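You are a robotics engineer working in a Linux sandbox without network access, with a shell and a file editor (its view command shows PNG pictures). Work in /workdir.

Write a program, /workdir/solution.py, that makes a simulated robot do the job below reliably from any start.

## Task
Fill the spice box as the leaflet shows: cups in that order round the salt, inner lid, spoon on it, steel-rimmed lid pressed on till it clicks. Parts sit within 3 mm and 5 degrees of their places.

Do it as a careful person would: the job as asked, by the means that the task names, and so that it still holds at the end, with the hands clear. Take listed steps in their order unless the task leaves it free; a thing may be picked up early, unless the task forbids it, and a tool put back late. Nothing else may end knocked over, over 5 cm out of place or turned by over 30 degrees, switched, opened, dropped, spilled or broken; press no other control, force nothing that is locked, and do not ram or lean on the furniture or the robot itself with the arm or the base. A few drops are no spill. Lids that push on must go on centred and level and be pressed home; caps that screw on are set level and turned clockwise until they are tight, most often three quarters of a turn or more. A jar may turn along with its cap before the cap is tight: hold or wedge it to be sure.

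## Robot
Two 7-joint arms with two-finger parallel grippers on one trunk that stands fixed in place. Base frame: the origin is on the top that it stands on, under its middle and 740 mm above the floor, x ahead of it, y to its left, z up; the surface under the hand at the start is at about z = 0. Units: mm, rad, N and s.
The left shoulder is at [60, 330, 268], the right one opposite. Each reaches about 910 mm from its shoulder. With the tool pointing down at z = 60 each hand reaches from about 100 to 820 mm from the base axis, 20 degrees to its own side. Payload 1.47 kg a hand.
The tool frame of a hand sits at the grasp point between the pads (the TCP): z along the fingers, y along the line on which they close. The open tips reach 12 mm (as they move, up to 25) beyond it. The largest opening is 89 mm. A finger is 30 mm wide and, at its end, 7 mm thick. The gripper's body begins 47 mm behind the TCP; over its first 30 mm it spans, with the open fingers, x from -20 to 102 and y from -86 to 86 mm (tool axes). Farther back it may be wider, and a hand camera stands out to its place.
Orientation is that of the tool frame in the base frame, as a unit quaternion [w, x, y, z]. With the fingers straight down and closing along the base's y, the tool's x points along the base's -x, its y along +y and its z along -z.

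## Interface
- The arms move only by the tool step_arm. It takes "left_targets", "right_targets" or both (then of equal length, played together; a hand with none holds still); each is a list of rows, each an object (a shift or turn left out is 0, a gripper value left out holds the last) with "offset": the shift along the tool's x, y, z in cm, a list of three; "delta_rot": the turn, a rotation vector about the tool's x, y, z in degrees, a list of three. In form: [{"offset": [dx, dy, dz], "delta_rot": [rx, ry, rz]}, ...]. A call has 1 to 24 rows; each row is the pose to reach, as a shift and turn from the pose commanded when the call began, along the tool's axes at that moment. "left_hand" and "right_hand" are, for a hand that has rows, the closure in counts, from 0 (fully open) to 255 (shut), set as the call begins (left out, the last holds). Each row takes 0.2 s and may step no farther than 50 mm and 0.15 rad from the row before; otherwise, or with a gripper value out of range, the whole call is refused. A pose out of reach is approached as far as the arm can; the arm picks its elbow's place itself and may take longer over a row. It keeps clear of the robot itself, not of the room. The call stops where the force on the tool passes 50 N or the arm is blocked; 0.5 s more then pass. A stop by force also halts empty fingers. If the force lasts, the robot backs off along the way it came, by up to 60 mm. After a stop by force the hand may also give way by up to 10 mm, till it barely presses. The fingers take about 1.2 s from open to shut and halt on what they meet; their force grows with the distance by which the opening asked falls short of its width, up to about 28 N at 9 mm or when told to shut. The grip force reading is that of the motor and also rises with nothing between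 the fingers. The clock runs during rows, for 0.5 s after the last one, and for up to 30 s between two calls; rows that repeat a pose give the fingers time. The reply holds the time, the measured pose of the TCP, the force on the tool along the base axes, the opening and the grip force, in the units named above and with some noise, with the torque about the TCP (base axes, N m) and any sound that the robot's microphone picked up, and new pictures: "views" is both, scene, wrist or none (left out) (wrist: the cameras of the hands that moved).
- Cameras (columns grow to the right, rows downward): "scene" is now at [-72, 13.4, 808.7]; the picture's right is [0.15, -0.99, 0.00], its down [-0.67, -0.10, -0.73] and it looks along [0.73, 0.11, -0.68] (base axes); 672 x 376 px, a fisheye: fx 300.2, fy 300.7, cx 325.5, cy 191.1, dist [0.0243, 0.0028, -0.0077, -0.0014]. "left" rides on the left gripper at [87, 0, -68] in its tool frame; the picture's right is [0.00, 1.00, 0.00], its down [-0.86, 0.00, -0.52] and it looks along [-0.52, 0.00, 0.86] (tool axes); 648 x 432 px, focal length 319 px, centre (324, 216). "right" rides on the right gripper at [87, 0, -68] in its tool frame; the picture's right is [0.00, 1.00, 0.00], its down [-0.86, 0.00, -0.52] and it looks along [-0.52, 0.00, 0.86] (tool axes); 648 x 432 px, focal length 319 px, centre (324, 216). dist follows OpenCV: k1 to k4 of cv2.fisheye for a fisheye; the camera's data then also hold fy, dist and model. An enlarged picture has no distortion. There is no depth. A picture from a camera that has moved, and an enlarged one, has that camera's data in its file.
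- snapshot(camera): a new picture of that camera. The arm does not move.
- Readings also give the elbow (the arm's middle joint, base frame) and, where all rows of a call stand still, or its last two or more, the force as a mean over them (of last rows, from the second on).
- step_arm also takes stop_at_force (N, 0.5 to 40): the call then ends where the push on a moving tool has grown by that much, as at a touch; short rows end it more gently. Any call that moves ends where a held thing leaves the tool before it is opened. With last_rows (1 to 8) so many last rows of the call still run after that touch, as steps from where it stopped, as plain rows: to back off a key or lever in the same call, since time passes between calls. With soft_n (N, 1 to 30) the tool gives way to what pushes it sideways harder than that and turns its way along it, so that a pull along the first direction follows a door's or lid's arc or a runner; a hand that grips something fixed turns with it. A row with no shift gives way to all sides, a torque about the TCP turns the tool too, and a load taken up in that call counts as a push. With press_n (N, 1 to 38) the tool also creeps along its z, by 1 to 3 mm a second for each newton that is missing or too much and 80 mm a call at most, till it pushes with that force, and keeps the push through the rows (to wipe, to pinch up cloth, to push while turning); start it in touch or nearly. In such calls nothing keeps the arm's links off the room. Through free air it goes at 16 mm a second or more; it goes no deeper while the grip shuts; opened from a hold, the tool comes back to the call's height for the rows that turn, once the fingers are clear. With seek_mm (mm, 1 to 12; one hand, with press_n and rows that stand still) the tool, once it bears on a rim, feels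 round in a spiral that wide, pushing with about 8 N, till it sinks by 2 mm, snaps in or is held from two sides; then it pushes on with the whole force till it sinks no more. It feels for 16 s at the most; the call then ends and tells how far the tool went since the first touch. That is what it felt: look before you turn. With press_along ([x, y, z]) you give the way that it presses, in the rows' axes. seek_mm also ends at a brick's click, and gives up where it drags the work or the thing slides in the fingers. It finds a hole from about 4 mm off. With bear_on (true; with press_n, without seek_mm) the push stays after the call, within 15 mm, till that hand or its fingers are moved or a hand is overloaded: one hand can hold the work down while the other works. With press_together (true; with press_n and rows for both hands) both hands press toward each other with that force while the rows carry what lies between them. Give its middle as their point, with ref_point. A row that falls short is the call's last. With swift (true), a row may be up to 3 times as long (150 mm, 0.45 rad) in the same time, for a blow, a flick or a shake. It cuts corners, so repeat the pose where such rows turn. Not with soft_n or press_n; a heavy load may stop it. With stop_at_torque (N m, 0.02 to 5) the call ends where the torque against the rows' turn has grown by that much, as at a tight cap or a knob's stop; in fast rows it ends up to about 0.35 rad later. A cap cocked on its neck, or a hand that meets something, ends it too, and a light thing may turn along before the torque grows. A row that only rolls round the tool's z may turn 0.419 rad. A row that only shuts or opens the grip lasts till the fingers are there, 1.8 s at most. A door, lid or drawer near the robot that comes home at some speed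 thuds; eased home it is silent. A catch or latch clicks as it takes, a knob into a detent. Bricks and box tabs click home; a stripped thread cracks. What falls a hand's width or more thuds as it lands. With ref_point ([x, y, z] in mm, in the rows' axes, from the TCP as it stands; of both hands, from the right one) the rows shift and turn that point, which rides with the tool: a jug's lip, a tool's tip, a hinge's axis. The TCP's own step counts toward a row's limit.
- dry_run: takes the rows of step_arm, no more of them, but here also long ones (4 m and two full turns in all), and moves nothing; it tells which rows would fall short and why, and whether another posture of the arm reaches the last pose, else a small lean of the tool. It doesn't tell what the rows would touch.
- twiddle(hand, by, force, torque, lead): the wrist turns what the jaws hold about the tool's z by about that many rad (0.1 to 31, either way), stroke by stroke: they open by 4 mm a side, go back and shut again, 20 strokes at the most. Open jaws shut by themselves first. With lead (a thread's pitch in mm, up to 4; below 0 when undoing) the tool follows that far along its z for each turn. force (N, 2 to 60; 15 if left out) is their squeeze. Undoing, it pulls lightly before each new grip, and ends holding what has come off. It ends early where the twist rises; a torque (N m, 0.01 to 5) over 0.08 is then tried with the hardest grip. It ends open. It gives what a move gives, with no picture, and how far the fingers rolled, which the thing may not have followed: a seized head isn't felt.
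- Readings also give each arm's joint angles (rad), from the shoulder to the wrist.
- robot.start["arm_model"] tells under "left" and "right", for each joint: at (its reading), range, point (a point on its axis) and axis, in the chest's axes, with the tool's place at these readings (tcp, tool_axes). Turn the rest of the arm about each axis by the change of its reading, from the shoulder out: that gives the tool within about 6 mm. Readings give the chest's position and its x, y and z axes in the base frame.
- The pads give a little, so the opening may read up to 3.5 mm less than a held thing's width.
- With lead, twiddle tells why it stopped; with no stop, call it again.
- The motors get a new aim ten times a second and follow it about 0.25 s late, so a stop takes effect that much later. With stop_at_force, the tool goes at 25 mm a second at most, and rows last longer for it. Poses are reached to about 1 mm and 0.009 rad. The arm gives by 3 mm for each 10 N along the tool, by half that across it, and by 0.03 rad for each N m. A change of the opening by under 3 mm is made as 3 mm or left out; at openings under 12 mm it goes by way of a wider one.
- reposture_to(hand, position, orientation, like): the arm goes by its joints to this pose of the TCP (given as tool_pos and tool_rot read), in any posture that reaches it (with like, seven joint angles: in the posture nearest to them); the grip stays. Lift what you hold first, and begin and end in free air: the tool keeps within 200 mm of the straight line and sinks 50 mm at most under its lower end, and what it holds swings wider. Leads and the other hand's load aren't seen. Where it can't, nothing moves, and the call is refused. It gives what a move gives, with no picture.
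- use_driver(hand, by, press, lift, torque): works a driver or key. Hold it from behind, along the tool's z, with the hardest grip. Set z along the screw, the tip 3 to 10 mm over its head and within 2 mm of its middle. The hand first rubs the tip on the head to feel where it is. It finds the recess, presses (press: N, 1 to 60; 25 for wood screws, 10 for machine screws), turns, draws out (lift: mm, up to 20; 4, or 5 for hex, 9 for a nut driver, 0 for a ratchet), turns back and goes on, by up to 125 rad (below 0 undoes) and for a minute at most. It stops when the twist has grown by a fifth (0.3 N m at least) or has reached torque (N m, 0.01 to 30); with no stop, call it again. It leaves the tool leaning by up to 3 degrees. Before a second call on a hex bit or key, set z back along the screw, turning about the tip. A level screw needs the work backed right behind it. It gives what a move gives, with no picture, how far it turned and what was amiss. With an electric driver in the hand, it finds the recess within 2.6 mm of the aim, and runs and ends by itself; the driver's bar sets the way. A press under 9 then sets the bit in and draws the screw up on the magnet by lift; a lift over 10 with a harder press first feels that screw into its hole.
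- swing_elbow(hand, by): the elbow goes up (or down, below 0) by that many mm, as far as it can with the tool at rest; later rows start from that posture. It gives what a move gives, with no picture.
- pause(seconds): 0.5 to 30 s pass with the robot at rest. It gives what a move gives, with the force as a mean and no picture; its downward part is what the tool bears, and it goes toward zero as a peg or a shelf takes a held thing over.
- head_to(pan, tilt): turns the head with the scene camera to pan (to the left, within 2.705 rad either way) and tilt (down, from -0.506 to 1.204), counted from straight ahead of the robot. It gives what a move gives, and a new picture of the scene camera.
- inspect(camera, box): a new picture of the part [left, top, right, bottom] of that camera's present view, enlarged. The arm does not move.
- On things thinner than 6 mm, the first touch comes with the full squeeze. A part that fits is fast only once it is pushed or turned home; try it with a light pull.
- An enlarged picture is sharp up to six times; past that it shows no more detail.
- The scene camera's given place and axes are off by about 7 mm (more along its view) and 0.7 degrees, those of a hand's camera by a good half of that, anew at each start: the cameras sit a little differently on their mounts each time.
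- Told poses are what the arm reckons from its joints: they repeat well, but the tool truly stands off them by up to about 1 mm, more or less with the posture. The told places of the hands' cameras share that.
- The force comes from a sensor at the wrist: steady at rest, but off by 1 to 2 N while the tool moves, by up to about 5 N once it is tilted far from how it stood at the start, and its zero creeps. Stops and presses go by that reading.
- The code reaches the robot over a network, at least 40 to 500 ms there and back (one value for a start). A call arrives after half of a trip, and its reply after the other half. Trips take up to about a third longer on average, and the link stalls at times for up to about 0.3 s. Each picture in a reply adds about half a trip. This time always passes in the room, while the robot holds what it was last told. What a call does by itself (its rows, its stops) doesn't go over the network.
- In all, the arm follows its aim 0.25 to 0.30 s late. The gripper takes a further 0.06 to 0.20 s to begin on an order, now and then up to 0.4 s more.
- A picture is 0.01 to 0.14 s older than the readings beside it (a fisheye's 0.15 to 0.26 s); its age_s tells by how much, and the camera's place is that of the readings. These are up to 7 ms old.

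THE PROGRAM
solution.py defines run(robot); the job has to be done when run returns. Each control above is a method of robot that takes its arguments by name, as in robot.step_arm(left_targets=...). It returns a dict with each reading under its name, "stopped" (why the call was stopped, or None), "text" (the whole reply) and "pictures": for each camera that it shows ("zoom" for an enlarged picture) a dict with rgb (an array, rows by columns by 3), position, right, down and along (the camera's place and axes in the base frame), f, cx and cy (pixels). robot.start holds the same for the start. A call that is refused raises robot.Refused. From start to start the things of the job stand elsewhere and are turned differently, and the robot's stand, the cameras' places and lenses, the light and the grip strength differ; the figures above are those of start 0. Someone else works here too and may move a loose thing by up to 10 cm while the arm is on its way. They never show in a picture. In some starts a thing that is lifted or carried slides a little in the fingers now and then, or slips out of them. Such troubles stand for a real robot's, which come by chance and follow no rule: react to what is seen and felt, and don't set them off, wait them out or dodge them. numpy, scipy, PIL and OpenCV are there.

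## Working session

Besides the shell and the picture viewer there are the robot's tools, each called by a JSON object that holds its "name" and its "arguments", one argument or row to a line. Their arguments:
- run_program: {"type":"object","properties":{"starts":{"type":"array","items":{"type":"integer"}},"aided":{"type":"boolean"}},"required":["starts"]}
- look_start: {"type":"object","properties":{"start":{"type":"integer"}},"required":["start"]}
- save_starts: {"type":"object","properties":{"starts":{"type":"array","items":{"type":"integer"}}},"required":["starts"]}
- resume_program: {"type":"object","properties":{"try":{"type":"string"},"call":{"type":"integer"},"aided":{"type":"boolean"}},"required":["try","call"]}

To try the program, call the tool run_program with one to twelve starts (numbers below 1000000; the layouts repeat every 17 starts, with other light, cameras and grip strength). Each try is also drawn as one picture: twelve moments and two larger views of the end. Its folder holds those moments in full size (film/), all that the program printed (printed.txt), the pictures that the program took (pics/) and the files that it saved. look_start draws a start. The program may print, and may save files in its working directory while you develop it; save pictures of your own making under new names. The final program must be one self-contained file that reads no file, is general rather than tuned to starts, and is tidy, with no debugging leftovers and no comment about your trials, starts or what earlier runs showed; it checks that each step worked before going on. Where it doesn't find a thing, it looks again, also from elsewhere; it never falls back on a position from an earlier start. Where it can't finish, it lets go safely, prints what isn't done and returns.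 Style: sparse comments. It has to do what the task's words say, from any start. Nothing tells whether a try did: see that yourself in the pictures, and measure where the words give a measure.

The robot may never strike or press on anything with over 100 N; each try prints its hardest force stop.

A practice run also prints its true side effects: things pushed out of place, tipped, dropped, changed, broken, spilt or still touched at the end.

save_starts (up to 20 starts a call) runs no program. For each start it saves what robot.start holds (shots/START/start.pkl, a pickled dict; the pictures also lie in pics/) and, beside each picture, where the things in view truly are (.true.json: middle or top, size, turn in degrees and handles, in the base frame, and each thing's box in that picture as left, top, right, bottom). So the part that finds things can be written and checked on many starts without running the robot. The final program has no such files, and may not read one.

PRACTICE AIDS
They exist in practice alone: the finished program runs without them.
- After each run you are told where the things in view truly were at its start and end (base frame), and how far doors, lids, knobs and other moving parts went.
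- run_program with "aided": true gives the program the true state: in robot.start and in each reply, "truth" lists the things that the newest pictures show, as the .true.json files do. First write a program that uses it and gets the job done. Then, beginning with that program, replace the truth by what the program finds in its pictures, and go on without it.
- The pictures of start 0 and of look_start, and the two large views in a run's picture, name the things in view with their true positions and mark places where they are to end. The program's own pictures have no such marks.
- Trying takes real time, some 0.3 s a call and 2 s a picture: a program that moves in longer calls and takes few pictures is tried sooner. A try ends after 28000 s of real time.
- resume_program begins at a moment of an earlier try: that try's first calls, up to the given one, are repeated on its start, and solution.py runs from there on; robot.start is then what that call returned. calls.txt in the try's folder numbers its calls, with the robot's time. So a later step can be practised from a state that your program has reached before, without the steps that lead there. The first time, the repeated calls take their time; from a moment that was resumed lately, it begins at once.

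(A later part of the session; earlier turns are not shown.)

```bash
cd /workdir && cat src/a_head.py src/b_arm.py src/c_view.py
```

```text
"""Fill the spice box: nine cups, inner lid, spoon, outer lid. Lengths in mm, angles in degrees."""
import copy
import itertools
from collections import namedtuple

import cv2
import numpy as np
from scipy.ndimage import gaussian_filter, gaussian_filter1d, map_coordinates, maximum_filter
from scipy.optimize import least_squares, linear_sum_assignment
from scipy.spatial.transform import Rotation

# The leaflet's order, each spice with its well (eighths of a turn from straight ahead; 8 is the middle) and its look:
# the logarithms of red over green, green over blue, green and graininess.
SPICES = {
    'salt': (8, [0.01, 0.03, 5.27, -4.41]),
    'urad dal': (3, [0.07, 0.17, 5.08, -3.10]),
    'chilli powder': (2, [0.90, 0.10, 3.96, -4.20]),
    'mustard seed': (1, [0.07, 0.01, 3.92, -3.91]),
    'turmeric': (0, [0.32, 1.13, 4.84, -4.24]),
    'coriander seed': (7, [0.19, 0.39, 4.59, -2.67]),
    'cardamom': (6, [-0.15, 0.61, 4.63, -2.99]),
    'red lentil': (5, [0.62, 0.50, 4.49, -3.13]),
    'cumin seed': (4, [0.23, 0.27, 4.23, -3.14]),
}
SPOON_OFFSET, SPOON_WELL = 50.3, 4

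UP = np.array([0.0, 0.0, 1.0])
TABLE_MIDDLE, TABLE_HALF = np.array([370.0, 0.0]), np.array([340.0, 720.0])
LEVELS = (-12, -6, 0, 6, 12)  # apparent heights before a camera is calibrated
CAMERA, CAMERA_PITCH = np.array([87.0, 0.0, -68.0]), 31.1
COLUMN, KEEP_OFF, MAST = 56.0, 87.0, 62.0
HOVER, HIGH = 160.0, 330.0

# The parts' sizes; heights count from a part's own foot.
BOARD = 12.0
BOX_RADIUS, BOX_INSIDE, BOX_HEIGHT, TRAY, SEAT = 102.9, 99.7, 50.0, 18.0, 4.0
WELL_RING, WELL_RADIUS = 67.5, 20.8
LID_SHEET, LID_SEAT = 3.0, 40.0
LEAFLET_HALF, LEAFLET_DEPTH, LEAFLET_HEIGHT = 210.0, 193.0, 265.0
CUP_HEIGHT, CUP_HOLD, FILL_DEPTH, RIM_HALF = 34.0, 12.0, 8.7, 0.55

# Doubts in a fit: three shifts and three turns.
UPRIGHT, SEATED, FREE = [10, 10, 8, 0.2, 0.2, 1], [10, 10, 1, 1, 1, 10], [10, 10, 8, 12, 12, 12]


class Trouble(Exception):
    """A step did not work out."""


def unit(v):
    return v / np.maximum(np.linalg.norm(v, axis=-1, keepdims=True), 1e-12)


def heading(angle):
    a = np.radians(angle)
    return np.stack([np.cos(a), np.sin(a), 0 * a], -1)


def bearing(v):
    return np.degrees(np.arctan2(v[..., 1], v[..., 0]))


def wrap(angle, period=360.0):
    return (angle + period / 2) % period - period / 2


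def turn(vector):
    return Rotation.from_rotvec(vector, degrees=True).as_matrix()


def turn_of(rot):
    return Rotation.from_matrix(rot).as_rotvec(degrees=True)


def between(a, b):
    return np.degrees(np.arccos(np.clip(np.sum(unit(a) * unit(b), -1), -1, 1)))


def flat(v):
    return np.linalg.norm(np.asarray(v)[..., :2], axis=-1)


def frame(pos, rot=np.eye(3)):
    pose = np.zeros(np.broadcast_shapes(np.shape(pos)[:-1], np.shape(rot)[:-2]) + (4, 4))
    pose[..., :3, :3], pose[..., :3, 3], pose[..., 3, 3] = rot, pos, 1
    return pose


def shifted(pose, by):
    return frame(by) @ pose


def apply(pose, points):
    return points @ np.swapaxes(pose[..., :3, :3], -1, -2) + pose[..., None, :3, 3]


def tool_frame(side, pitch=0.0):
    """Fingers down and the camera toward `side`; a positive pitch lifts the camera's side."""
    x = heading(side)
    return np.column_stack([x, np.cross(-UP, x), -UP]) @ turn([0, pitch, 0])


def side_of(pose):
    return bearing(pose[..., :3, 1]) + 90


def turned(pose, about, angles):
    """A pose turned about the vertical through a point."""
    return frame(about, turn(np.multiply.outer(angles, UP))) @ shifted(pose, -about)


def backed(pose, by):
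    return shifted(pose, -np.asarray(by)[..., None] * pose[..., :3, 2])


def rim_radius(big):
    return 21.5 + 6.0 * big


# ---------------------------------------------------------------- arms

def tip_reach(opening):
    return np.interp(opening, [0, 19, 32, 44, 54, 63, 76, 89], [24.8, 25.4, 25.0, 23.8, 22.4, 20.7, 17.2, 12.4])


class Kinematics:
    def __init__(self, model, chest, chest_axes):
        rot = np.array(chest_axes).T
        self.points = np.array(model['point']) @ rot.T + chest
        self.axes = unit(np.array(model['axis']) @ rot.T)
        self.tcp = rot @ model['tcp'] + chest
        self.rot = rot @ np.array(model['tool_axes']).T
        self.at = np.array(model['at'])
        self.low, self.high = np.array(model['range']).T
        self.shoulder = self.points[0]
        self.skew = np.cross(np.eye(3)[None], self.axes[:, None])

    def forward(self, q):
        """Joint places, joint axes and tool poses for a batch of postures."""
        rot, shift = np.tile(np.eye(3), (len(q), 1, 1)), np.zeros((len(q), 3))
        points, axes = [], []
        for i, k in enumerate(self.skew):
            points.append(rot @ self.points[i] + shift)
            axes.append(rot @ self.axes[i])
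            a = (q[:, i] - self.at[i])[:, None, None]
            rot = rot @ (np.eye(3) + np.sin(a) * k + (1 - np.cos(a)) * (k @ k))
            shift = points[-1] - rot @ self.points[i]
        return np.stack(points, 1), np.stack(axes, 1), rot @ self.tcp + shift, rot @ self.rot

    def solve(self, poses, q, rounds=30):
        """Postures near q that reach the poses, and which of them do."""
        pos, rot = poses[:, :3, 3], poses[:, :3, :3]
        low, high = self.low + 0.06, self.high - 0.06
        for _ in range(rounds):
            points, axes, tcp, now = self.forward(q)
            spin = Rotation.from_matrix(rot @ now.transpose(0, 2, 1)).as_rotvec()
            error = np.concatenate([(pos - tcp) / 300, spin], 1)
            size = np.linalg.norm(error, axis=1)
            if size.max() < 0.002:
                break
            jac = np.concatenate([np.cross(axes, tcp[:, None] - points) / 300, axes], 2)
            room = np.minimum(q - low, high - q)
            weighted = jac * np.clip(room / 0.4, 0.03, 1)[..., None]
            gram = jac.transpose(0, 2, 1) @ weighted + 5e-4 * np.eye(6)
            error /= np.maximum(1, size / 0.5)[:, None]
            q = np.clip(q + (weighted @ np.linalg.solve(gram, error[..., None]))[..., 0], low, high)
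        return q, size < 0.004

    def postures(self, poses, flipped=False):
        """Elbow-up postures for a batch of poses; the flipped wrist works close to the arm's own foot."""
        pos, rot = poses[:, :3, 3], poses[:, :3, :3]
        sense = np.sign(self.axes[0, 2])
        wrist = pos - 240 * rot[:, :, 2] - self.shoulder
        q = np.tile([0, -0.3, 0, 2.7, 2.7, -0.8, 0] if flipped else [0, -0.2, 0, 2.1, 0, 1.1, 0], (len(pos), 1))
        q[:, 0] = sense * np.radians(bearing(wrist))
        roll = sense * np.radians(bearing(wrist) - bearing(rot[:, :, 0]))
        q[:, 4] *= np.where(roll < 0, -1, 1)
        q[:, 6] = np.clip(roll - q[:, 4], -2.8, 2.8)
        return self.solve(poses, q)

    def strain(self, q):
        """A cost for joints near their ends and for a hand near the arm's own column."""
        room = np.minimum(q - self.low, self.high - q)
        points, _, tcp, rot = self.forward(q)
        balls = np.array([[0, 52, 8, 8], [0, -52, 8, 8], [0, 62, -40, 20], [0, -62, -40, 20], [82, 0, -70, 10],
                          [0, 0, -110, 42], [0, 0, -170, 42], [0, 0, -240, 30]])
        gap = (flat(apply(frame(tcp, rot), balls[:, :3]) - points[:, :1]) - balls[:, 3]).min(1) - KEEP_OFF
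        return ((np.clip(1 - room / 0.5, 0, 1) ** 2).sum(1) + np.clip(-q[:, 1] - 0.8, 0, 2) + 0.15 * abs(q[:, 4])
                + 2 * np.clip(1 - gap / 18, 0, 3) ** 2)

    def arcs(self, starts, ends, long_way):
        """Paths that swing round the shoulder; the tool turns the short or the long way round."""
        t = np.linspace(0, 1, 11)[1:, None]
        a, b = starts[:, :3, 3] - self.shoulder, ends[:, :3, 3] - self.shoulder
        radius, angle = flat(a) + t * (flat(b) - flat(a)), bearing(a) + t * (bearing(b) - bearing(a))
        pos = self.shoulder + radius[..., None] * heading(angle) + (a + t[..., None] * (b - a)) * UP
        spin = wrap(side_of(ends) - side_of(starts))
        spin -= 360 * np.sign(spin) * long_way
        rest = turn_of(turn(-spin[:, None] * UP) @ ends[:, :3, :3] @ starts[:, :3, :3].transpose(0, 2, 1))
        rot = [turn(k * spin[:, None] * UP) @ turn(k * rest) @ starts[:, :3, :3] for k in t]
        return frame(pos, np.array(rot)).swapaxes(0, 1)


# ---------------------------------------------------------------- pictures

def circle(centre, radius, count):
    """A curve: points and tangents, side by side."""
    angles = np.arange(count) * 360 / count
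    return np.hstack([centre + radius * heading(angles), heading(angles + 90)])


def segment(a, b, count):
    return np.hstack([np.linspace(a, b, count + 2)[1:-1], np.tile(unit(b - a), (count, 1))])


def sample(image, uv, order=1):
    if image.ndim == 3:
        return np.stack([sample(image[..., c], uv, order) for c in range(image.shape[2])], -1)
    return map_coordinates(image, [uv[..., 1], uv[..., 0]], order=order, mode='constant')


def edge_field(image, blur):
    """Direction of the local edges as a doubled angle, of length near 1 wherever there is an edge."""
    image = cv2.GaussianBlur(np.sqrt(image + 4), (0, 0), blur)
    gy, gx = np.gradient(image, axis=(0, 1))
    parts = np.dstack([(gx * gx - gy * gy).sum(2), (2 * gx * gy).sum(2), (gx * gx + gy * gy).sum(2)])
    parts = cv2.GaussianBlur(parts, (0, 0), blur)
    return parts[..., :2] / (parts[..., 2:] + 0.03 / blur ** 2)


class View:
    """A hand camera's picture; `mount` is the hand's running estimate of its camera's mounting error."""

    def __init__(self, picture, mount, solids=()):
        self.rgb = picture['rgb'].astype(np.float32)
        self.smooth = cv2.GaussianBlur(self.rgb, (0, 0), 0.7)
        self.size = np.array(self.rgb.shape[1::-1])
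        self.f = picture['f']
        self.middle = np.array([picture['cx'], picture['cy']]) - 0.5
        self.told = np.array(picture['position'], float)
        self.told_axes = np.column_stack([picture[k] for k in ('right', 'down', 'along')])
        self.mount = mount
        self.clear = np.zeros(self.rgb.shape[:2], np.uint8)
        self.clear[2:-2, 2:-2] = 1
        for solid in solids:
            self.hide(solid)

    @property
    def eye(self):
        return self.told + self.told_axes @ self.mount[:3]

    @property
    def axes(self):
        return self.told_axes @ turn(self.mount[3:])

    def project(self, points):
        d = (points - self.eye) @ self.axes
        return self.middle + self.f * d[..., :2] / np.maximum(d[..., 2:], 1)

    def ray(self, uv):
        uv = (np.asarray(uv) - self.middle) / self.f
        return np.concatenate([uv, np.ones_like(uv[..., :1])], -1) @ self.axes.T

    def onto(self, points, z):
        """Where the lines of sight through the points meet the level z."""
        d = points - self.eye
        return self.eye + d * (z - self.eye[2]) / d[..., 2:]

    def scale(self, point):
        return self.f / ((point - self.eye) @ self.axes[:, 2])

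    def hide(self, solid):
        solid = solid[(solid - self.eye) @ self.axes[:, 2] > 15]
        if len(solid) > 2:
            cv2.fillConvexPoly(self.clear, cv2.convexHull(self.project(solid).astype(np.int32)), 0)

    def shows(self, points):
        return sample(self.clear, self.project(points), 0) > 0

    def across(self, curve):
        """A curve's pixels and the unit normals there (outward for a circle that faces the camera)."""
        uv = self.project(curve[:, :3])
        along = unit(self.project(curve[:, :3] + 0.1 * curve[:, 3:]) - uv)
        return uv, along[:, ::-1] * [-1, 1]


class Plan:
    """A view redrawn as a map at the level z, rows along y and columns along x."""

    def __init__(self, view, z, middle, half, cell, blur=1.0):
        self.view, self.z, self.cell = view, z, cell
        self.origin = np.asarray(middle)[:2] - half
        size = (2 * np.broadcast_to(half, 2) / cell).astype(int) + 1
        self.grid = self.place(np.stack(np.meshgrid(*map(np.arange, size)), -1))
        uv = view.project(self.grid).astype(np.float32)
        shrink = abs(view.scale(np.r_[middle[:2], z])) * cell
        image = cv2.GaussianBlur(view.rgb, (0, 0), min(0.4 * shrink, 6)) if shrink > 1.5 else view.rgb
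        self.rgb = cv2.remap(image, uv, None, cv2.INTER_LINEAR, borderMode=cv2.BORDER_REPLICATE)
        self.clear = cv2.remap(view.clear, uv, None, cv2.INTER_NEAREST).astype(np.float32)
        self.field = edge_field(self.rgb, blur) * self.clear[..., None]

    @property
    def pale(self):
        return self.rgb.min(2) > 0.78 * self.rgb.max(2)

    def place(self, index):
        xy = self.origin + np.asarray(index) * self.cell
        return np.concatenate([xy, np.full_like(xy[..., :1], self.z, float)], -1)

    def match(self, curve, anchor, least=0.7):
        """How well the curve follows edges when its anchor is moved to each cell."""
        at = self.view.onto(curve[:, :3], self.z)[:, :2]
        along = unit(self.view.onto(curve[:, :3] + 0.1 * curve[:, 3:], self.z)[:, :2] - at)
        index = np.rint((at - anchor[:2]) / self.cell).astype(int)
        reach = min(abs(index).max(), 400)
        index = np.clip(index, -reach, reach) + reach
        kernel = np.zeros((2 * reach + 1, 2 * reach + 1, 3), np.float32)
        weights = np.c_[along[:, 1] ** 2 - along[:, 0] ** 2, -2 * along.prod(1), np.ones(len(at))]
        np.add.at(kernel, (index[:, 1], index[:, 0]), weights / len(at))
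        c, s, seen = (cv2.filter2D(layer, -1, kernel[..., k], borderType=cv2.BORDER_CONSTANT)
                      for k, layer in enumerate((self.field[..., 0], self.field[..., 1], self.clear)))
        return (c + s) / np.maximum(seen, least)

    def mean(self, layer, radius):
        n = int(radius / self.cell)
        disc = (np.hypot(*np.mgrid[-n:n + 1, -n:n + 1]) <= n + 0.3).astype(np.float32)
        seen = cv2.filter2D(self.clear, -1, disc, borderType=cv2.BORDER_CONSTANT)
        total = cv2.filter2D((layer * self.clear).astype(np.float32), -1, disc, borderType=cv2.BORDER_CONSTANT)
        return total / np.maximum(seen, 0.5 * disc.sum())

    def best(self, score):
        row, column = np.unravel_index(score.argmax(), score.shape)
        return score[row, column], self.grid[row, column]

    def peaks(self, score, least, apart):
        top = (score >= maximum_filter(score, int(2 * apart / self.cell) + 1)) & (score > least)
        return sorted(zip(score[top], self.grid[top]), key=lambda peak: -peak[0])


def find_edges(view, curve, kind, reach):
    """Searches `reach` mm to both sides of a curve.

    kind 0: any step; -1 or 1: darker or brighter outward; between 0 and 1: a pale line of that half width."""
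    uv, normal = view.across(curve)
    scale = view.scale(curve[:, :3])
    width = np.maximum(reach * scale, 1.6)
    steps = np.linspace(-1, 1, 33)
    offsets = width[:, None] * steps

    def slope(shift):
        at = uv[:, None] + (offsets + shift)[..., None] * normal[:, None]
        gap = np.maximum(0.6, width / 20)[:, None, None] * normal[:, None]
        return np.sqrt(sample(view.smooth, at + gap) + 4) - np.sqrt(sample(view.smooth, at - gap) + 4)

    line = (kind > 0) & (kind < 1)
    half = np.where(line, np.maximum(kind * scale, 0.9), 0)[:, None]
    outer = slope(half)
    response = np.where((kind == 0)[:, None], np.sqrt((outer ** 2).mean(2)), outer.mean(2) * kind[:, None])
    if line.any():
        response[line] = ((slope(-half) - outer) @ [0.2, 0.35, 0.45])[line]
    response = gaussian_filter1d(response, 0.8, axis=1)
    rows = np.arange(len(uv))
    peak = (response >= np.roll(response, 1, 1)) & (response >= np.roll(response, -1, 1))
    k = (peak * response / (abs(response) + 0.5) * (1 - 0.4 * steps ** 2)).argmax(1)
    inside = (k > 0) & (k < len(steps) - 1)
    k = np.clip(k, 1, len(steps) - 2)
    a, b, c = (response[rows, k + i] for i in (-1, 0, 1))
    offset = (steps[k] + np.clip((a - c) / np.minimum(a - 2 * b + c, -1e-6) / 2, -1, 1) / 16) * width
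    return uv + offset[:, None] * normal, normal / scale[:, None], inside & (b > 0.12)


def support(view, curve, kind, facing):
    """Which points of a curve lie on an edge, and which are in sight."""
    sight = facing & view.shows(curve[:, :3])
    uv, normal, good = find_edges(view, curve, kind, 1.3)
    gap = ((view.project(curve[:, :3]) - uv) * normal).sum(1)
    return sight & good & (abs(gap) < np.maximum(0.5, 0.7 * np.linalg.norm(normal, axis=1))), sight


def agreement(seen, part=slice(None), least=0.35):
    agree, sight = seen[0][part], seen[1][part]
    return agree.sum() / max(sight.sum(), least * len(sight))


def fit(views, model, start, spread, reaches):
    """Moves a model's parameters till its curves lie on the edges in the views.

    model(x, view) gives the curve, the kind of each edge and which points face the camera."""
    x = np.array(start, float)
    stiff = 1 / np.square(spread)
    for reach in reaches:
        found = []
        for view in views:
            curve, kind, facing = model(x, view)
            uv, normal, good = find_edges(view, curve, kind, reach)
            found.append((view, uv, normal * (good & facing & view.shows(curve[:, :3]))[:, None]))

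        def gaps(y):
            return np.concatenate([((view.project(model(y, view)[0][:, :3]) - uv) * normal).sum(1)
                                   for view, uv, normal in found])

        now = gaps(x)
        jac = np.array([gaps(x + 0.01 * e) - now for e in np.eye(len(x))]).T / 0.01
        step = np.zeros(len(x))
        for _ in range(6):
            weighted = jac.T / (max(0.15, reach / 6) ** 2 + (now + jac @ step) ** 2) / 4
            step = -np.linalg.solve(weighted @ jac + np.diag(stiff), weighted @ now + stiff * (x - start))
        x += step
    return x
```

```bash
cd /workdir && cat src/d_things.py src/e_parts.py
```

```text
# ---------------------------------------------------------------- the box

def wells(box):
    """Middles of the eight wells of the ring and of the salt's, at the tray's level; box is x, y, foot, turn."""
    out = heading(box[3] + 45 * np.arange(8))
    return np.r_[WELL_RING * out, [[0, 0, 0]]] + box[:3] + TRAY * UP


def box_curves(box, view, filled=()):
    """The rim's far side, the edges of the empty wells and the rims of the cups in the others."""
    eye, top = view.eye, box[:3] + BOX_HEIGHT * UP
    rim = circle(top, BOX_RADIUS, 144)
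    far = np.sum(unit(rim[:, :3] - eye) * unit(rim[:, :3] - top), 1) > 0.08
    curves, kinds = [rim], [np.zeros(144)]
    tops = wells(box) + (SEAT + CUP_HEIGHT - TRAY) * UP
    for k, well in enumerate(wells(box)):
        big = k == 8
        curves.append(circle(tops[k], rim_radius(big), 32) if k in filled
                      else circle(well, WELL_RADIUS + 6 * big, 32))
        kinds.append(np.full(32, RIM_HALF if k in filled else 0))
    inner = np.vstack(curves[1:])[:, :3]
    open_to_sky = flat(view.onto(inner, top[2]) - top) < BOX_RADIUS - 3
    for k in filled:
        behind = flat(view.onto(inner, tops[k, 2]) - tops[k]) < rim_radius(k == 8) + 2
        open_to_sky &= ~behind | (np.arange(len(inner)) // 32 == k)
    return np.vstack(curves), np.concatenate(kinds), np.r_[far, open_to_sky]


def fit_box(view, box, filled=(), reach=2.5, lift=0.3):
    reaches = [r for r in (7, 5, 3.5, 2.5) if r <= reach] + [1.5, 1.0]
    box = fit([view], lambda x, view: box_curves(x, view, filled), box, [20, 20, lift, 10], reaches)
    seen = support(view, *box_curves(box, view, filled))
    return min(agreement(seen, slice(144), 0.2), agreement(seen, slice(144, None), 0.2)), box


def find_box(view, filled=(), near=None, levels=(0,)):
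    """The box in a view, as (quality, box). `near` is a former box: the search and the turn keep close to it."""
    middle, half = (TABLE_MIDDLE, TABLE_HALF) if near is None else (near[:2], 240)
    places = []
    for level in levels:
        plan = Plan(view, BOARD + BOX_HEIGHT + level, middle, half, 2.0)
        anchor = np.r_[middle, plan.z]
        score = plan.match(circle(anchor, BOX_RADIUS, 240), anchor, 0.5)
        places += [(value, at, BOARD + level) for value, at in plan.peaks(score, 0.15, 12)[:3]]
    best = 0.0, None
    for _, at, foot in sorted(places, key=lambda p: -p[0])[:8]:
        tray = Plan(view, foot + TRAY, at, 125, 1.0, 1.3)
        guesses = []
        for angle in np.arange(-22.5, 22.5, 3) + (0 if near is None else near[3]):
            curve, _, facing = box_curves(np.r_[at[:2], foot, angle], view, filled)
            facing[:144] = False
            value, place = tray.best(tray.match(curve[facing], at, 0.4) * (flat(tray.grid - at) < 10))
            guesses.append((value, np.r_[place[:2], foot, angle]))
        guess = max(guesses, key=lambda g: g[0])[1]
        best = max(best, fit_box(view, guess, filled, 3.5, 3.0 if len(levels) > 1 else 0.5), key=lambda f: f[0])
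        if best[0] > 0.6:
            break
    return best


def calibrate(views, box):
    """Fits a camera's mounting error to several views of the empty box; gives (quality, box)."""
    mount = views[0].mount
    found = [find_box(view, near=box, levels=LEVELS) for view in views]
    marks = [(view, view.project(wells(b))) for view, (quality, b) in zip(views, found) if quality > 0.5]
    if len(marks) < 3:
        return 0.0, box
    start, spread = np.r_[box[[0, 1, 3]], np.zeros(6)], np.array([50, 50, 20, 4, 4, 6, 0.4, 0.4, 0.4])

    def unpack(x):
        mount[:] = x[3:]
        return np.r_[x[:2], BOARD, x[2]]

    def misfit(x):
        places = wells(unpack(x))
        return np.concatenate([(view.project(places) - uv).ravel() / 2 for view, uv in marks] + [(x - start) / spread])

    views = [view for view, _ in marks]
    x = least_squares(misfit, start).x
    box = unpack(fit(views, lambda x, view: box_curves(unpack(x), view), x, spread / 4, [2.5, 1.5, 1.0, 1.0]))
    return min(agreement(support(view, *box_curves(box, view))) for view in views), box


# ---------------------------------------------------------------- loose parts

def cone(eye, upper, lower, count):
    """Upper circle, lower circle and flanks of a round body given by two (radius, height), and where its wall shows."""
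    (r1, z1), (r0, z0) = upper, lower
    circles = np.vstack([circle(z1 * UP, r1, count), circle(z0 * UP, r0, count // 2)])
    taper = (r1 - r0) / (z1 - z0)
    cos = (r1 + taper * (eye[2] - z1)) / max(flat(eye), 1e-6)
    a, b = heading(bearing(eye) + np.degrees(np.arccos(np.clip(cos, -1, 1))) * np.array([1, -1]))
    flanks = [segment(r0 * a + z0 * UP, r1 * a + z1 * UP, count // 4), segment(r1 * b + z1 * UP, r0 * b + z0 * UP, count // 4)]
    sight = unit(eye - circles[:, :3])
    wall = (np.sum((np.cross(circles[:, 3:], UP) - taper * UP) * sight, 1) > 0)
    end_on = abs(np.sum(circles[:, 3:] * sight, 1)) > 0.9
    return np.vstack([circles] + flanks), np.r_[wall, np.full(count // 2, cos < 0.75)], np.r_[end_on, np.zeros(count // 2, bool)]


class Part:
    """A loose part. Its pose has z along its axis; curves() gives its edges in its own frame, the telling ones first."""
    name = None
    pose = None
    quality = 0.0
    lying = held = False
    cell = 1.0
    enough = 0.5
    view = None
    detours = 0
    skim = 0.0  # by how much the fingertips may seem to reach into what the part lies on
    slack = 3.0

    @property
    def pos(self):
        return self.pose[:3, 3]

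    @property
    def tilt(self):
        return between(self.pose[:3, 2], UP)

    def at(self, pose):
        other = copy.copy(self)
        other.pose = pose
        return other

    def edges(self, pose, view):
        curve, kind, facing = self.curves((view.eye - pose[:3, 3]) @ pose[:3, :3])
        return np.hstack([apply(pose, curve[:, :3]), curve[:, 3:] @ pose[:3, :3].T]), kind, facing

    def steering(self, count):
        return np.ones(count, bool)

    def fitted(self, views, spread, reach=2.5, axes=np.eye(3)):
        """A copy moved onto the edges in the views; `spread` is the doubt in its shift and turn along the axes."""
        def pose(x):
            return frame(self.pos + axes @ x[:3], turn(axes @ x[3:]) @ self.pose[:3, :3])

        def model(x, view):
            curve, kind, facing = self.edges(pose(x), view)
            return curve, kind, facing & self.steering(len(curve))

        x = fit(views, model, np.zeros(6), spread, [r for r in (6, 4, 2.5) if r <= reach] + [1.5, 1.0])
        found = self.at(pose(x))
        found.quality = min(found.rate(support(view, *self.edges(found.pose, view))) for view in views)
        return found

    def in_hand(self, view, axes):
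        """The best fit of a held part, which may have slid between the pads."""
        found = []
        for slide in itertools.product((0, -4, 4), (0,), (0, 4, 8)):
            guess = self.at(shifted(self.pose, axes @ slide))
            guess.held = True
            found.append(guess.fitted([view], self.play, 4, axes))
        return max(found, key=lambda part: part.quality - 0.025 * np.linalg.norm(part.pos - self.pos))

    def search(self, view, near, within, floors=(0, BOARD)):
        """The best match within some distance of a point, over the ways in which the part may rest."""
        anchor = view.onto(near, floors[-1] + 13)
        plan = Plan(view, anchor[2], anchor, within + 1.2 * self.radius + 25, self.cell)
        inside = flat(plan.grid - anchor) < within
        found = []
        for stances, spread in self.stances(floors):
            scored = []
            for part, rot, height in stances:
                curve, _, facing = part.edges(frame(view.onto(anchor, height), rot), view)
                value, place = plan.best(plan.match(curve[facing], anchor) * inside)
                scored.append((value, part.at(frame(view.onto(place, height), rot))))
            found += [guess.fitted([view], spread) for _, guess in sorted(scored, key=lambda s: -s[0])[:2 + len(scored) // 18]]
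        return self.choose(found, view)

    def choose(self, found, view):
        return max(found, key=lambda part: part.quality)

    def pinches(self, rots, point, depth):
        """Tool poses in the part's frame with the fingertips `depth` past a point."""
        return frame(point - rots[:, :, 2] * (tip_reach(self.width) - depth), rots)


class Cup(Part):
    """Its frame lies halfway up its axis."""
    colour = None
    cell = 0.8
    enough = 0.66
    play, entry = [3, 0.5, 3, 1, 4, 1], 18

    def __init__(self, big=None):
        self.big = big
        self.radius = rim_radius(big is not False) + RIM_HALF
        self.width = 2 * self.radius

    @property
    def lying(self):
        return self.pose[2, 2] < 0.5

    @property
    def inverted(self):
        return self.pose[2, 2] < -0.7

    @property
    def rim(self):
        return self.pos + CUP_HEIGHT / 2 * self.pose[:3, 2]

    def curves(self, eye):
        radius, top = rim_radius(self.big), CUP_HEIGHT / 2
        mouth = eye[2] - top > 0.1 * np.linalg.norm(eye)
        foot = (radius - 4.2, -top) if between(eye, -UP) < 50 else (radius - 3.4, -16.3)
        ends = ((radius, top), (radius - 2.6, -15.0)) if mouth else ((radius + 0.45, top + 0.7), foot)
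        body, facing, end_on = cone(eye, *ends, 64)
        facing[:64] |= mouth
        facing[64:96] |= eye[2] < -top
        fill = circle((top - FILL_DEPTH) * UP, radius - 1.15, 32)
        through = fill[:, :3] + (eye - fill[:, :3]) * FILL_DEPTH / max(eye[2] - top + FILL_DEPTH, 1)
        kind = np.r_[np.full(64, RIM_HALF * mouth), np.zeros(96)]
        return np.vstack([body, fill]), kind, np.r_[facing & ~end_on, mouth & (flat(through) < radius - 1.5)]

    def steering(self, count):
        return (self.lying or self.held) | (np.arange(count) < 64)

    def rate(self, seen):
        if self.inverted:
            return 0.6 * agreement(seen, slice(64, 96), 0.6) + 0.4 * agreement(seen)
        if self.lying:
            return agreement(seen)
        return 0.7 * agreement(seen, slice(64), 0.6) + 0.3 * agreement(seen, slice(64, None), 0.1)

    def stances(self, floors):
        cups = [Cup(False), Cup(True)] if self.big is None else [self]
        upright = [(cup, np.eye(3), floor + CUP_HEIGHT / 2) for cup in cups for floor in floors]
        leaning = [(cup, turn(25 * heading(a)), np.mean(floors) + 17) for cup in cups for a in range(0, 360, 20)]
        lying = [(cup, turn(83 * heading(a)), np.mean(floors) + cup.radius - 3) for cup in cups for a in range(0, 360, 10)]
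        inverted = [(cup, turn([180, 0, 0]), floor + CUP_HEIGHT / 2) for cup in cups for floor in floors]
        return (upright, UPRIGHT), (leaning, FREE), (lying, FREE), (inverted, [10, 10, 3, 8, 8, 1])

    def choose(self, found, view):
        """A rim on its own allows two poses, mirrored about the line of sight; the other edges decide."""
        best = super().choose(found, view)
        if not best.lying:
            half = turn(180 * unit(view.eye - best.rim))
            rot = half @ best.pose[:3, :3]
            found.append(best.at(frame(best.rim - CUP_HEIGHT / 2 * rot[:, 2], rot)).fitted([view], FREE))
        return max(found, key=lambda cup: cup.quality + 0.05 * (cup.tilt < 1.5) - 0.05 * (36 < cup.tilt < 70))

    def spots(self, view):
        """Places with edges that run in all directions, away from pale things."""
        plan = Plan(view, 25, TABLE_MIDDLE, TABLE_HALF, 2.0)
        gy, gx = np.gradient(cv2.GaussianBlur(np.log(plan.rgb + 12), (0, 0), 0.8), axis=(0, 1))
        c, s, power = (gx * gx - gy * gy).sum(2), (2 * gx * gy).sum(2), (gx * gx + gy * gy).sum(2)
        c, s, power = (plan.mean(layer / (power + 0.004), 28) for layer in (c, s, power))
        score = gaussian_filter(power - np.hypot(c, s), 3) * (plan.mean(plan.pale, 64) < 0.55) * plan.clear
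        return [at for _, at in plan.peaks(score, 0.42, 20)]

    def grips(self):
        """By the rim, straight or pitched about the line on which the fingers close; and their costs.

        A cup that has fallen over can also be taken by its waist or its foot."""
        top = CUP_HEIGHT / 2
        if self.inverted:
            ways = list(itertools.product(range(0, 360, 15), (155, -155, 145, -145, 135, -135, 180), (-5,)))
        elif self.lying:
            up = bearing(self.pose[2, :3])
            holds = [(pitch, top) for pitch in range(36, 61, 6)] + list(itertools.product(range(72, 135, 6), (4, -9)))
            ways = [(up + 90 + 90 * way, way * pitch, height) for way in (1, -1) for pitch, height in holds]
        else:
            pitches = (0, -12, 12, -24, 24, -34) + ((34, -44, 44, -56) if self.tilt > 12 else ())
            ways = [(side, pitch, top) for side in range(0, 360, 15) for pitch in pitches]
        _, pitches, heights = np.array(ways).T
        rots = np.array([tool_frame(side, pitch) for side, pitch, _ in ways])
        return self.pinches(rots, heights[:, None] * UP, 9.0 if self.lying else CUP_HOLD), np.minimum(abs(pitches), 60) / 15 + (heights < 0)

    def posts(self):
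        lean = flat(self.pose[:3, 2])
        return [[*self.pos[:2], self.radius + 8 * np.sqrt(lean), self.rim[2] + self.radius * lean]]

    def outline(self):
        top = CUP_HEIGHT / 2 * UP
        return np.vstack([circle(top, self.radius, 12), circle(-top, self.radius - 3.5, 12)])[:, :3]

    def colour_in(self, view):
        """Hue, brightness and graininess of the filling, if enough of it shows past the rim."""
        eye = (view.eye - self.pos) @ self.pose[:3, :3] - (CUP_HEIGHT / 2 - FILL_DEPTH) * UP
        if self.lying or between(eye, UP) > 52:
            return None
        steps = np.arange(-10, 10.1, 0.5)
        grid = np.stack(np.meshgrid(steps, steps, [CUP_HEIGHT / 2 - FILL_DEPTH]), -1)[:, :, 0]
        grid[..., :2] -= FILL_DEPTH / 2 * eye[:2] / eye[2]
        image = np.log(sample(view.smooth, view.project(apply(self.pose, grid))) + 6)
        red, green, blue = np.median(image, axis=(0, 1))
        grain = gaussian_filter(image.mean(2), 1.5) - gaussian_filter(image.mean(2), 5)
        return np.array([red - green, green - blue, green, np.log(np.median(abs(grain)) + 0.004)])


class Lid(Part):
    """Its frame lies in the middle of its foot."""

    def curves(self, eye):
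        knob, facing, _ = cone(eye, *self.knob, 32)
        facing[:32] = ~facing[:32]
        rings = [circle(height * UP, radius, 96) for radius, height, _ in self.rings]
        kind = np.r_[np.ones(len(knob)), np.repeat([r[2] for r in self.rings], 96)]
        return np.vstack([knob] + rings), kind, np.r_[facing, np.ones(96 * len(rings), bool)]

    def steering(self, count):
        return np.arange(count) < 160

    def rate(self, seen):
        return np.sqrt(agreement(seen, slice(64), 0.15) * agreement(seen, slice(64, 160)))

    def stances(self, floors):
        return [([(self, np.eye(3), level)], [10, 10, 5, 1, 1, 1]) for level in (*floors, floors[-1] + 10)]

    def spots(self, view):
        """Middles of large circles."""
        radius, height, _ = self.rings[-1]
        plan = Plan(view, BOARD + height, TABLE_MIDDLE, TABLE_HALF, 2.0)
        anchor = np.r_[view.eye[:2], plan.z]
        score = plan.match(circle(anchor, radius, 240), anchor, 0.5)
        return [at - height * UP for _, at in plan.peaks(score, 0.12, 40)[:4]]

    def grips(self):
        rots = np.array([tool_frame(side) for side in range(0, 360, 20)])
        return self.pinches(rots, self.height * UP, self.depth), np.zeros(len(rots))

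    def posts(self):
        x, y, z = self.pos
        return [[x, y, self.radius, z + self.rings[0][1] + 1], [x, y, self.width / 2, z + self.height]]

    def outline(self):
        return circle(0, self.radius, 24)[:, :3]


class InnerLid(Lid):
    name, radius, width, height, depth = 'inner lid', 98.5, 18.0, 21.0, 14.0
    play, entry = [3, 0.5, 3, 0.5, 1, 0.5], 18
    knob, rings = ((9.0, 19.6), (8.0, 4.5)), [(98.5, 8.0, 0)]

    def rate(self, seen):
        """The clear sheet does not show against the box, only the knob."""
        return agreement(seen, slice(64), 0.15) if 40 < self.pos[2] < 70 else super().rate(seen)


class OuterLid(Lid):
    name, radius, width, height, depth = 'steel-rimmed lid', 107.0, 28.3, 48.0, 18.0
    play, entry = [3, 0.7, 3, 1, 2, 1], 14
    knob, rings = ((14.0, 45.2), (13.2, 28.0)), [(94.0, 24.8, 1), (105.0, 24.5, -1)]


class Spoon(Part):
    """Its frame lies in the middle of its underside, x toward the bowl."""
    name, radius, width, height = 'spoon', 41.0, 9.0, 11.0
    entry, skim, slack = 10, 13.0, 2.0

    def curves(self, eye):
        corners = np.array([[17, -4.5, 3], [-41, -4.5, 3], [-41, 4.5, 3], [17, 4.5, 3]])
        handle = [segment(a, b, n) for a, b, n in zip(corners, corners[1:], (24, 4, 24))]
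        curve = np.vstack([circle([29, 0, 10.5], 11.8, 32)] + handle)
        return curve, np.zeros(len(curve)), np.ones(len(curve), bool)

    def rate(self, seen):
        return (agreement(seen, slice(32), 0.5) + agreement(seen, slice(32, None), 0.2)) / 2

    def stances(self, floors):
        return [([(self, turn(a * UP), max(floors[0] + LID_SHEET, 16)) for a in range(0, 360, 8)], [10, 10, 8, 1, 1, 12])]

    def in_hand(self, view, axes):
        """The fingers hide too much of it; it is measured once it lies on the lid."""
        return self

    def spots(self, view):
        """Middles of long brass-coloured patches."""
        plan = Plan(view, 25, TABLE_MIDDLE, TABLE_HALF, 1.5)
        red, green, blue = plan.rgb.transpose(2, 0, 1) + 6
        brass = (green > 1.5 * blue) & (red > green) & (red < 1.6 * green) & (plan.clear > 0)
        outlines = cv2.findContours(brass.astype(np.uint8), cv2.RETR_EXTERNAL, cv2.CHAIN_APPROX_NONE)[0]
        boxes = [cv2.minAreaRect(outline)[:2] for outline in outlines]
        return [plan.place(at) for at, size in boxes if 50 < max(size) * plan.cell < 140]

    def grips(self):
        rots = np.array([tool_frame(0), tool_frame(180)])
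        return self.pinches(rots, np.zeros(3), 1.5), np.array([0, 1.0])

    def posts(self):
        return [[*(self.pos + along * self.pose[:3, 0])[:2], 14, self.pos[2] + self.height] for along in (-29, 0, 29)]

    def outline(self):
        return np.array([[-41, 0, 0], [41, 0, 0], [29, 12, 0], [29, -12, 0]])
```

```bash
cd /workdir && cat src/f_hand.py src/g_room.py src/h_plan.py
```

```text
# ---------------------------------------------------------------- hands

def finger_solids(opening):
    """Corners of the fingers and their links, in the tool's frame."""
    tip, gap = tip_reach(opening), opening / 2
    finger = [[x, gap + y, z] for x in (-16, 16) for y, z in ((-1, tip + 1), (8, tip + 1), (15, tip - 12), (15, tip - 42), (-1, tip - 42))]
    link = [[x, y, z] for x in (-15, 15) for y, z in ((gap - 2, tip - 36), (gap + 26, tip - 36), (gap + 42, -50), (10, -55))]
    return [np.array(solid) * [1, side, 1] for solid in (finger, link) for side in (1, -1)]


class Hand:
    def __init__(self, robot, name):
        self.robot, self.name = robot, name
        start = robot.start
        self.kin = Kinematics(start['arm_model'][name], np.array(start['chest position']), start['chest axes'])
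        self.mount = np.zeros(6)
        self.clicked = False
        self.read(start)

    def read(self, reply):
        w, x, y, z = reply[self.name + '_tool_rot']
        self.pose = frame(reply[self.name + '_tool_pos'], Rotation.from_quat([x, y, z, w]).as_matrix())
        self.q = np.array(reply[self.name + '_joint angles'])
        self.width = reply[self.name + '_grip_width']
        self.reply = reply
        self.clicked |= any(line.startswith('heard') and ('snap' in line or 'click' in line)
                            for line in reply.get('text', '').splitlines())
        return reply

    def rows(self, poses):
        local = np.linalg.inv(self.pose) @ poses
        return {self.name + '_targets': [{'offset': (p[:3, 3] / 10).tolist(), 'delta_rot': turn_of(p[:3, :3]).tolist()}
                                         for p in local]}

    def reaches(self, poses):
        return 'fall short' not in self.robot.dry_run(**self.rows(poses))['text']

    def follow(self, poses, step=45.0, opening=None, **options):
        """Goes through the poses in straight lines; gives the reason if it was stopped."""
        dense, last = [], self.pose
        for pose in poses:
            shift, spin = pose[:3, 3] - last[:3, 3], turn_of(pose[:3, :3] @ last[:3, :3].T)
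            count = int(max(np.linalg.norm(shift) / step, np.linalg.norm(spin) / 7.5)) + 1
            dense += [frame(last[:3, 3] + t * shift, turn(t * spin) @ last[:3, :3]) for t in np.arange(1, count + 1) / count]
            last = pose
        if opening is not None:
            options[self.name + '_hand'] = int(np.clip((88.7 - opening) / 0.349, 0, 255))
        for part in np.array_split(np.array(dense), (len(dense) + 21) // 22):
            if self.read(self.robot.step_arm(**self.rows(part), **options))['stopped']:
                return self.reply['stopped']

    def grip(self, opening):
        self.follow([self.pose], opening=opening)

    def jump(self, pose, like):
        x, y, z, w = Rotation.from_matrix(pose[:3, :3]).as_quat().tolist()
        self.read(self.robot.reposture_to(hand=self.name, position=pose[:3, 3].tolist(), orientation=[w, x, y, z],
                                          like=like.tolist()))

    def view(self, picture):
        return View(picture, self.mount, [apply(self.pose, solid) for solid in finger_solids(self.width)])

    def look(self):
        return self.view(self.robot.snapshot(camera=self.name)['pictures'][self.name])

    def zoom(self, view, point, radius):
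        half = np.clip(radius * view.scale(point), view.size[1] / 12, view.size[1] / 2) * view.size / view.size[1]
        middle = np.clip(view.project(point), half, view.size - half)
        box = np.rint(np.r_[middle - half, middle + half]).astype(int).tolist()
        return self.view(self.robot.inspect(camera=self.name, box=box)['pictures']['zoom'])


# ---------------------------------------------------------------- the table

def tool_outline(opening):
    """Points on the fingers, the gripper's body, its camera and the wrist."""
    finger = finger_solids(opening)
    body = [[x, side * y, z] for side in (1, -1) for x, y, z in
            ((102, 22, -52), (102, 22, -85), (60, 30, -50), (-38, 30, -100), (0, 50, -130), (-50, 0, -200), (50, 0, -200),
             (0, 50, -220), (0, opening / 2 + 8, tip_reach(opening) + 1))]
    return np.vstack(finger + [body])


class Room:
    """Where things stand. Until the leaflet is found, all the air that it could fill counts as taken."""

    def __init__(self, shoulders):
        self.fixed = [[*shoulder[:2], COLUMN, 330] for shoulder in shoulders] + [[0, 0, MAST, 900]]
        self.box = self.leaflet = None
        self.parts, self.free = [], np.zeros((0, 3))

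    def map_out(self, views):
        """Finds the leaflet's front edge and the bare parts of the board."""
        plans = [Plan(view, 5, TABLE_MIDDLE, TABLE_HALF, 4.0) for view in views]
        seen = np.maximum(sum(plan.clear for plan in plans), 1)
        pale = sum((2 * plan.pale - 1) * plan.clear for plan in plans) / seen
        blue = sum((plan.rgb[..., 2] > 1.25 * plan.rgb[..., 0]) * plan.clear for plan in plans) / seen
        offsets = 4.0 * np.stack(np.meshgrid(*[np.arange(-70, 71)] * 2, [0]), -1)[:, :, 0]
        found = []
        for angle in range(-30, 31, 3):
            deep, wide = offsets @ heading(angle), abs(offsets @ heading(angle + 90))
            kernel = (abs(deep) < 30) * (wide < 260) * np.where((deep > 0) & (wide < LEAFLET_HALF), 1.0, -1.0)
            score = cv2.filter2D(pale, -1, kernel / abs(kernel).sum(), borderType=cv2.BORDER_CONSTANT)
            found.append(plans[0].best(score) + (angle,))
        value, at, angle = max(found, key=lambda f: f[0])
        print('leaflet', round(value, 2), at, angle)  #DBG
        if value > 0.4:
            self.leaflet = frame(at * [1, 1, 0], turn(angle * UP))
        bare = cv2.distanceTransform((blue > 0.8).astype(np.uint8), cv2.DIST_L2, 3) * 4 > 45
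        self.free = plans[0].grid[::5, ::5][bare[::5, ::5]] * [1, 1, 0] + BOARD * UP

    def leaflet_gap(self, points):
        if self.leaflet is None:
            return points[..., 2] - LEAFLET_HEIGHT
        deep, wide, high = np.moveaxis(apply(np.linalg.inv(self.leaflet), points), -1, 0)
        face = (high * LEAFLET_DEPTH - deep * LEAFLET_HEIGHT) / np.hypot(LEAFLET_DEPTH, LEAFLET_HEIGHT)
        return np.max([face, abs(wide) - LEAFLET_HALF - 10, high - LEAFLET_HEIGHT], 0) - 5

    def gap(self, points, without=None, floor=0.0):
        """The least distance from each set of points to anything but one part."""
        posts = self.fixed + [post for part in self.parts if part is not without for post in part.posts()]
        gaps = [self.leaflet_gap(points), 3 * (points[..., 2] - floor)]
        if self.box is not None:
            posts = posts + [[*self.box[:2], BOX_RADIUS, self.box[2] + TRAY]]
            out = flat(points - self.box[:3])
            gaps.append(np.max([BOX_INSIDE - out, out - BOX_RADIUS - 3, points[..., 2] - self.box[2] - BOX_HEIGHT], 0))
        gaps += [np.maximum(flat(points - [x, y, 0]) - radius, points[..., 2] - top) for x, y, radius, top in posts]
        return np.min(gaps, 0).min(-1)

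    def free_spots(self, part):
        """A few bare places near a part, with room all round."""
        room = self.gap(self.free[:, None] + UP, part, -1e3) if len(self.free) else np.zeros(0)
        spots = self.free[room > 0]
        posts = np.array(self.fixed + [[*self.box[:2], BOX_RADIUS, 0]]
                         + [post for other in self.parts if other is not part for post in other.posts()])
        room = (flat(spots[:, None] - posts[:, :3]) - posts[:, 2]).min(1)
        chosen = []
        for k in np.argsort(flat(spots - part.pos) / 8 - np.minimum(room, 85)):
            if room[k] > 45 and all(flat(spots[k] - other) > 60 for other in chosen):
                chosen.append(spots[k])
        return chosen[:5]


# ---------------------------------------------------------------- planning

Move = namedtuple('Move', 'cost hand posture hover grasp path place setting')
CARRY = 80.0  # height of a carried part's underside


def over(setting, place, part):
    """The tool pose above a setting from which the part is lowered."""
    return shifted(setting, (CARRY - apply(place, part.outline())[..., 2].min(-1))[..., None] * UP)


def holds(room, hands, part):
    """Ways to take a part, as (cost, hand, posture, hover, grasp), the easiest of each arm and wrist posture."""
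    grips, costs = part.grips()
    grasps = part.pose @ grips
    lean = between(grasps[:, :3, 2], -UP)
    hovers = backed(grasps, np.maximum(HOVER - grasps[:, 2, 3], 90) / np.cos(np.radians(np.minimum(lean, 60))))
    outline = tool_outline(part.width + 20)
    gap = np.min([room.gap(apply(backed(grasps, by), outline), part) for by in (part.skim, 20, 50)]
                 + [room.gap(apply(hovers, outline), part)], 0)
    keep = (gap > 2) & (lean < 56)
    costs = (costs + lean / 30 + np.clip(1 - gap / 16, 0, 1) * 4)[keep]
    grasps, hovers = grasps[keep], hovers[keep]
    for hand, flipped in itertools.product(hands, (False, True)):
        if not keep.any() or flat(part.pos - hand.kin.shoulder) > (260 if flipped else 850):
            continue
        crowded = sum(np.interp(flat(part.pos - other.kin.shoulder), [180, 190, 220, 240], [15, 3, 3, 0])
                      for other in hands if other is not hand)
        low, down = hand.kin.postures(grasps, flipped)
        high, up = hand.kin.solve(hovers, low)
        cost = costs + hand.kin.strain(low) + hand.kin.strain(high) / 2 + flat(part.pos - hand.kin.shoulder) / 500 + crowded
        yield hand, [(cost[k], high[k], hovers[k], grasps[k]) for k in np.argsort(cost) if down[k] and up[k]]


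def moves(room, hand, options, part, settings):
    """All whole moves that follow from some ways to take a part; settings(grip) lists (cost, place, tool pose)."""
    rows = [(cost + extra, posture, hover, grasp, place, setting, long_way)
            for cost, posture, hover, grasp in options
            for extra, place, setting in settings(np.linalg.inv(part.pose) @ grasp) for long_way in (0, 1)]
    if not rows:
        return []
    cost, postures, hovers, grasps, places, ends, long_way = map(np.array, zip(*rows))
    lowest = apply(part.pose, part.outline())[:, 2].min()
    lifted = backed(grasps, max(CARRY - lowest, 25) / -grasps[:, 2, 2])
    paths = np.concatenate([lifted[:, None], hand.kin.arcs(lifted, over(ends, places, part), long_way)], 1)
    q, alive, worst = postures.copy(), np.arange(len(rows)), np.zeros(len(rows))
    for poses in [*paths.swapaxes(0, 1), ends]:
        q[alive], ok = hand.kin.solve(poses[alive], q[alive], 12)
        alive = alive[ok]
        if not len(alive):
            return []
        worst[alive] = np.maximum(worst[alive], hand.kin.strain(q[alive]))
    cost += worst + hand.kin.strain(q) / 2 + abs(q - postures)[:, 6] / 6
    found = []
    for k in alive[np.argsort(cost[alive])][:40]:
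        held = np.vstack([tool_outline(part.width), apply(np.linalg.inv(grasps[k]) @ part.pose, part.outline())])
        if room.gap(apply(paths[k], held), part).min() > 4:
            found.append(Move(cost[k], hand, postures[k], hovers[k], grasps[k], paths[k], places[k], ends[k]))
    return found
```

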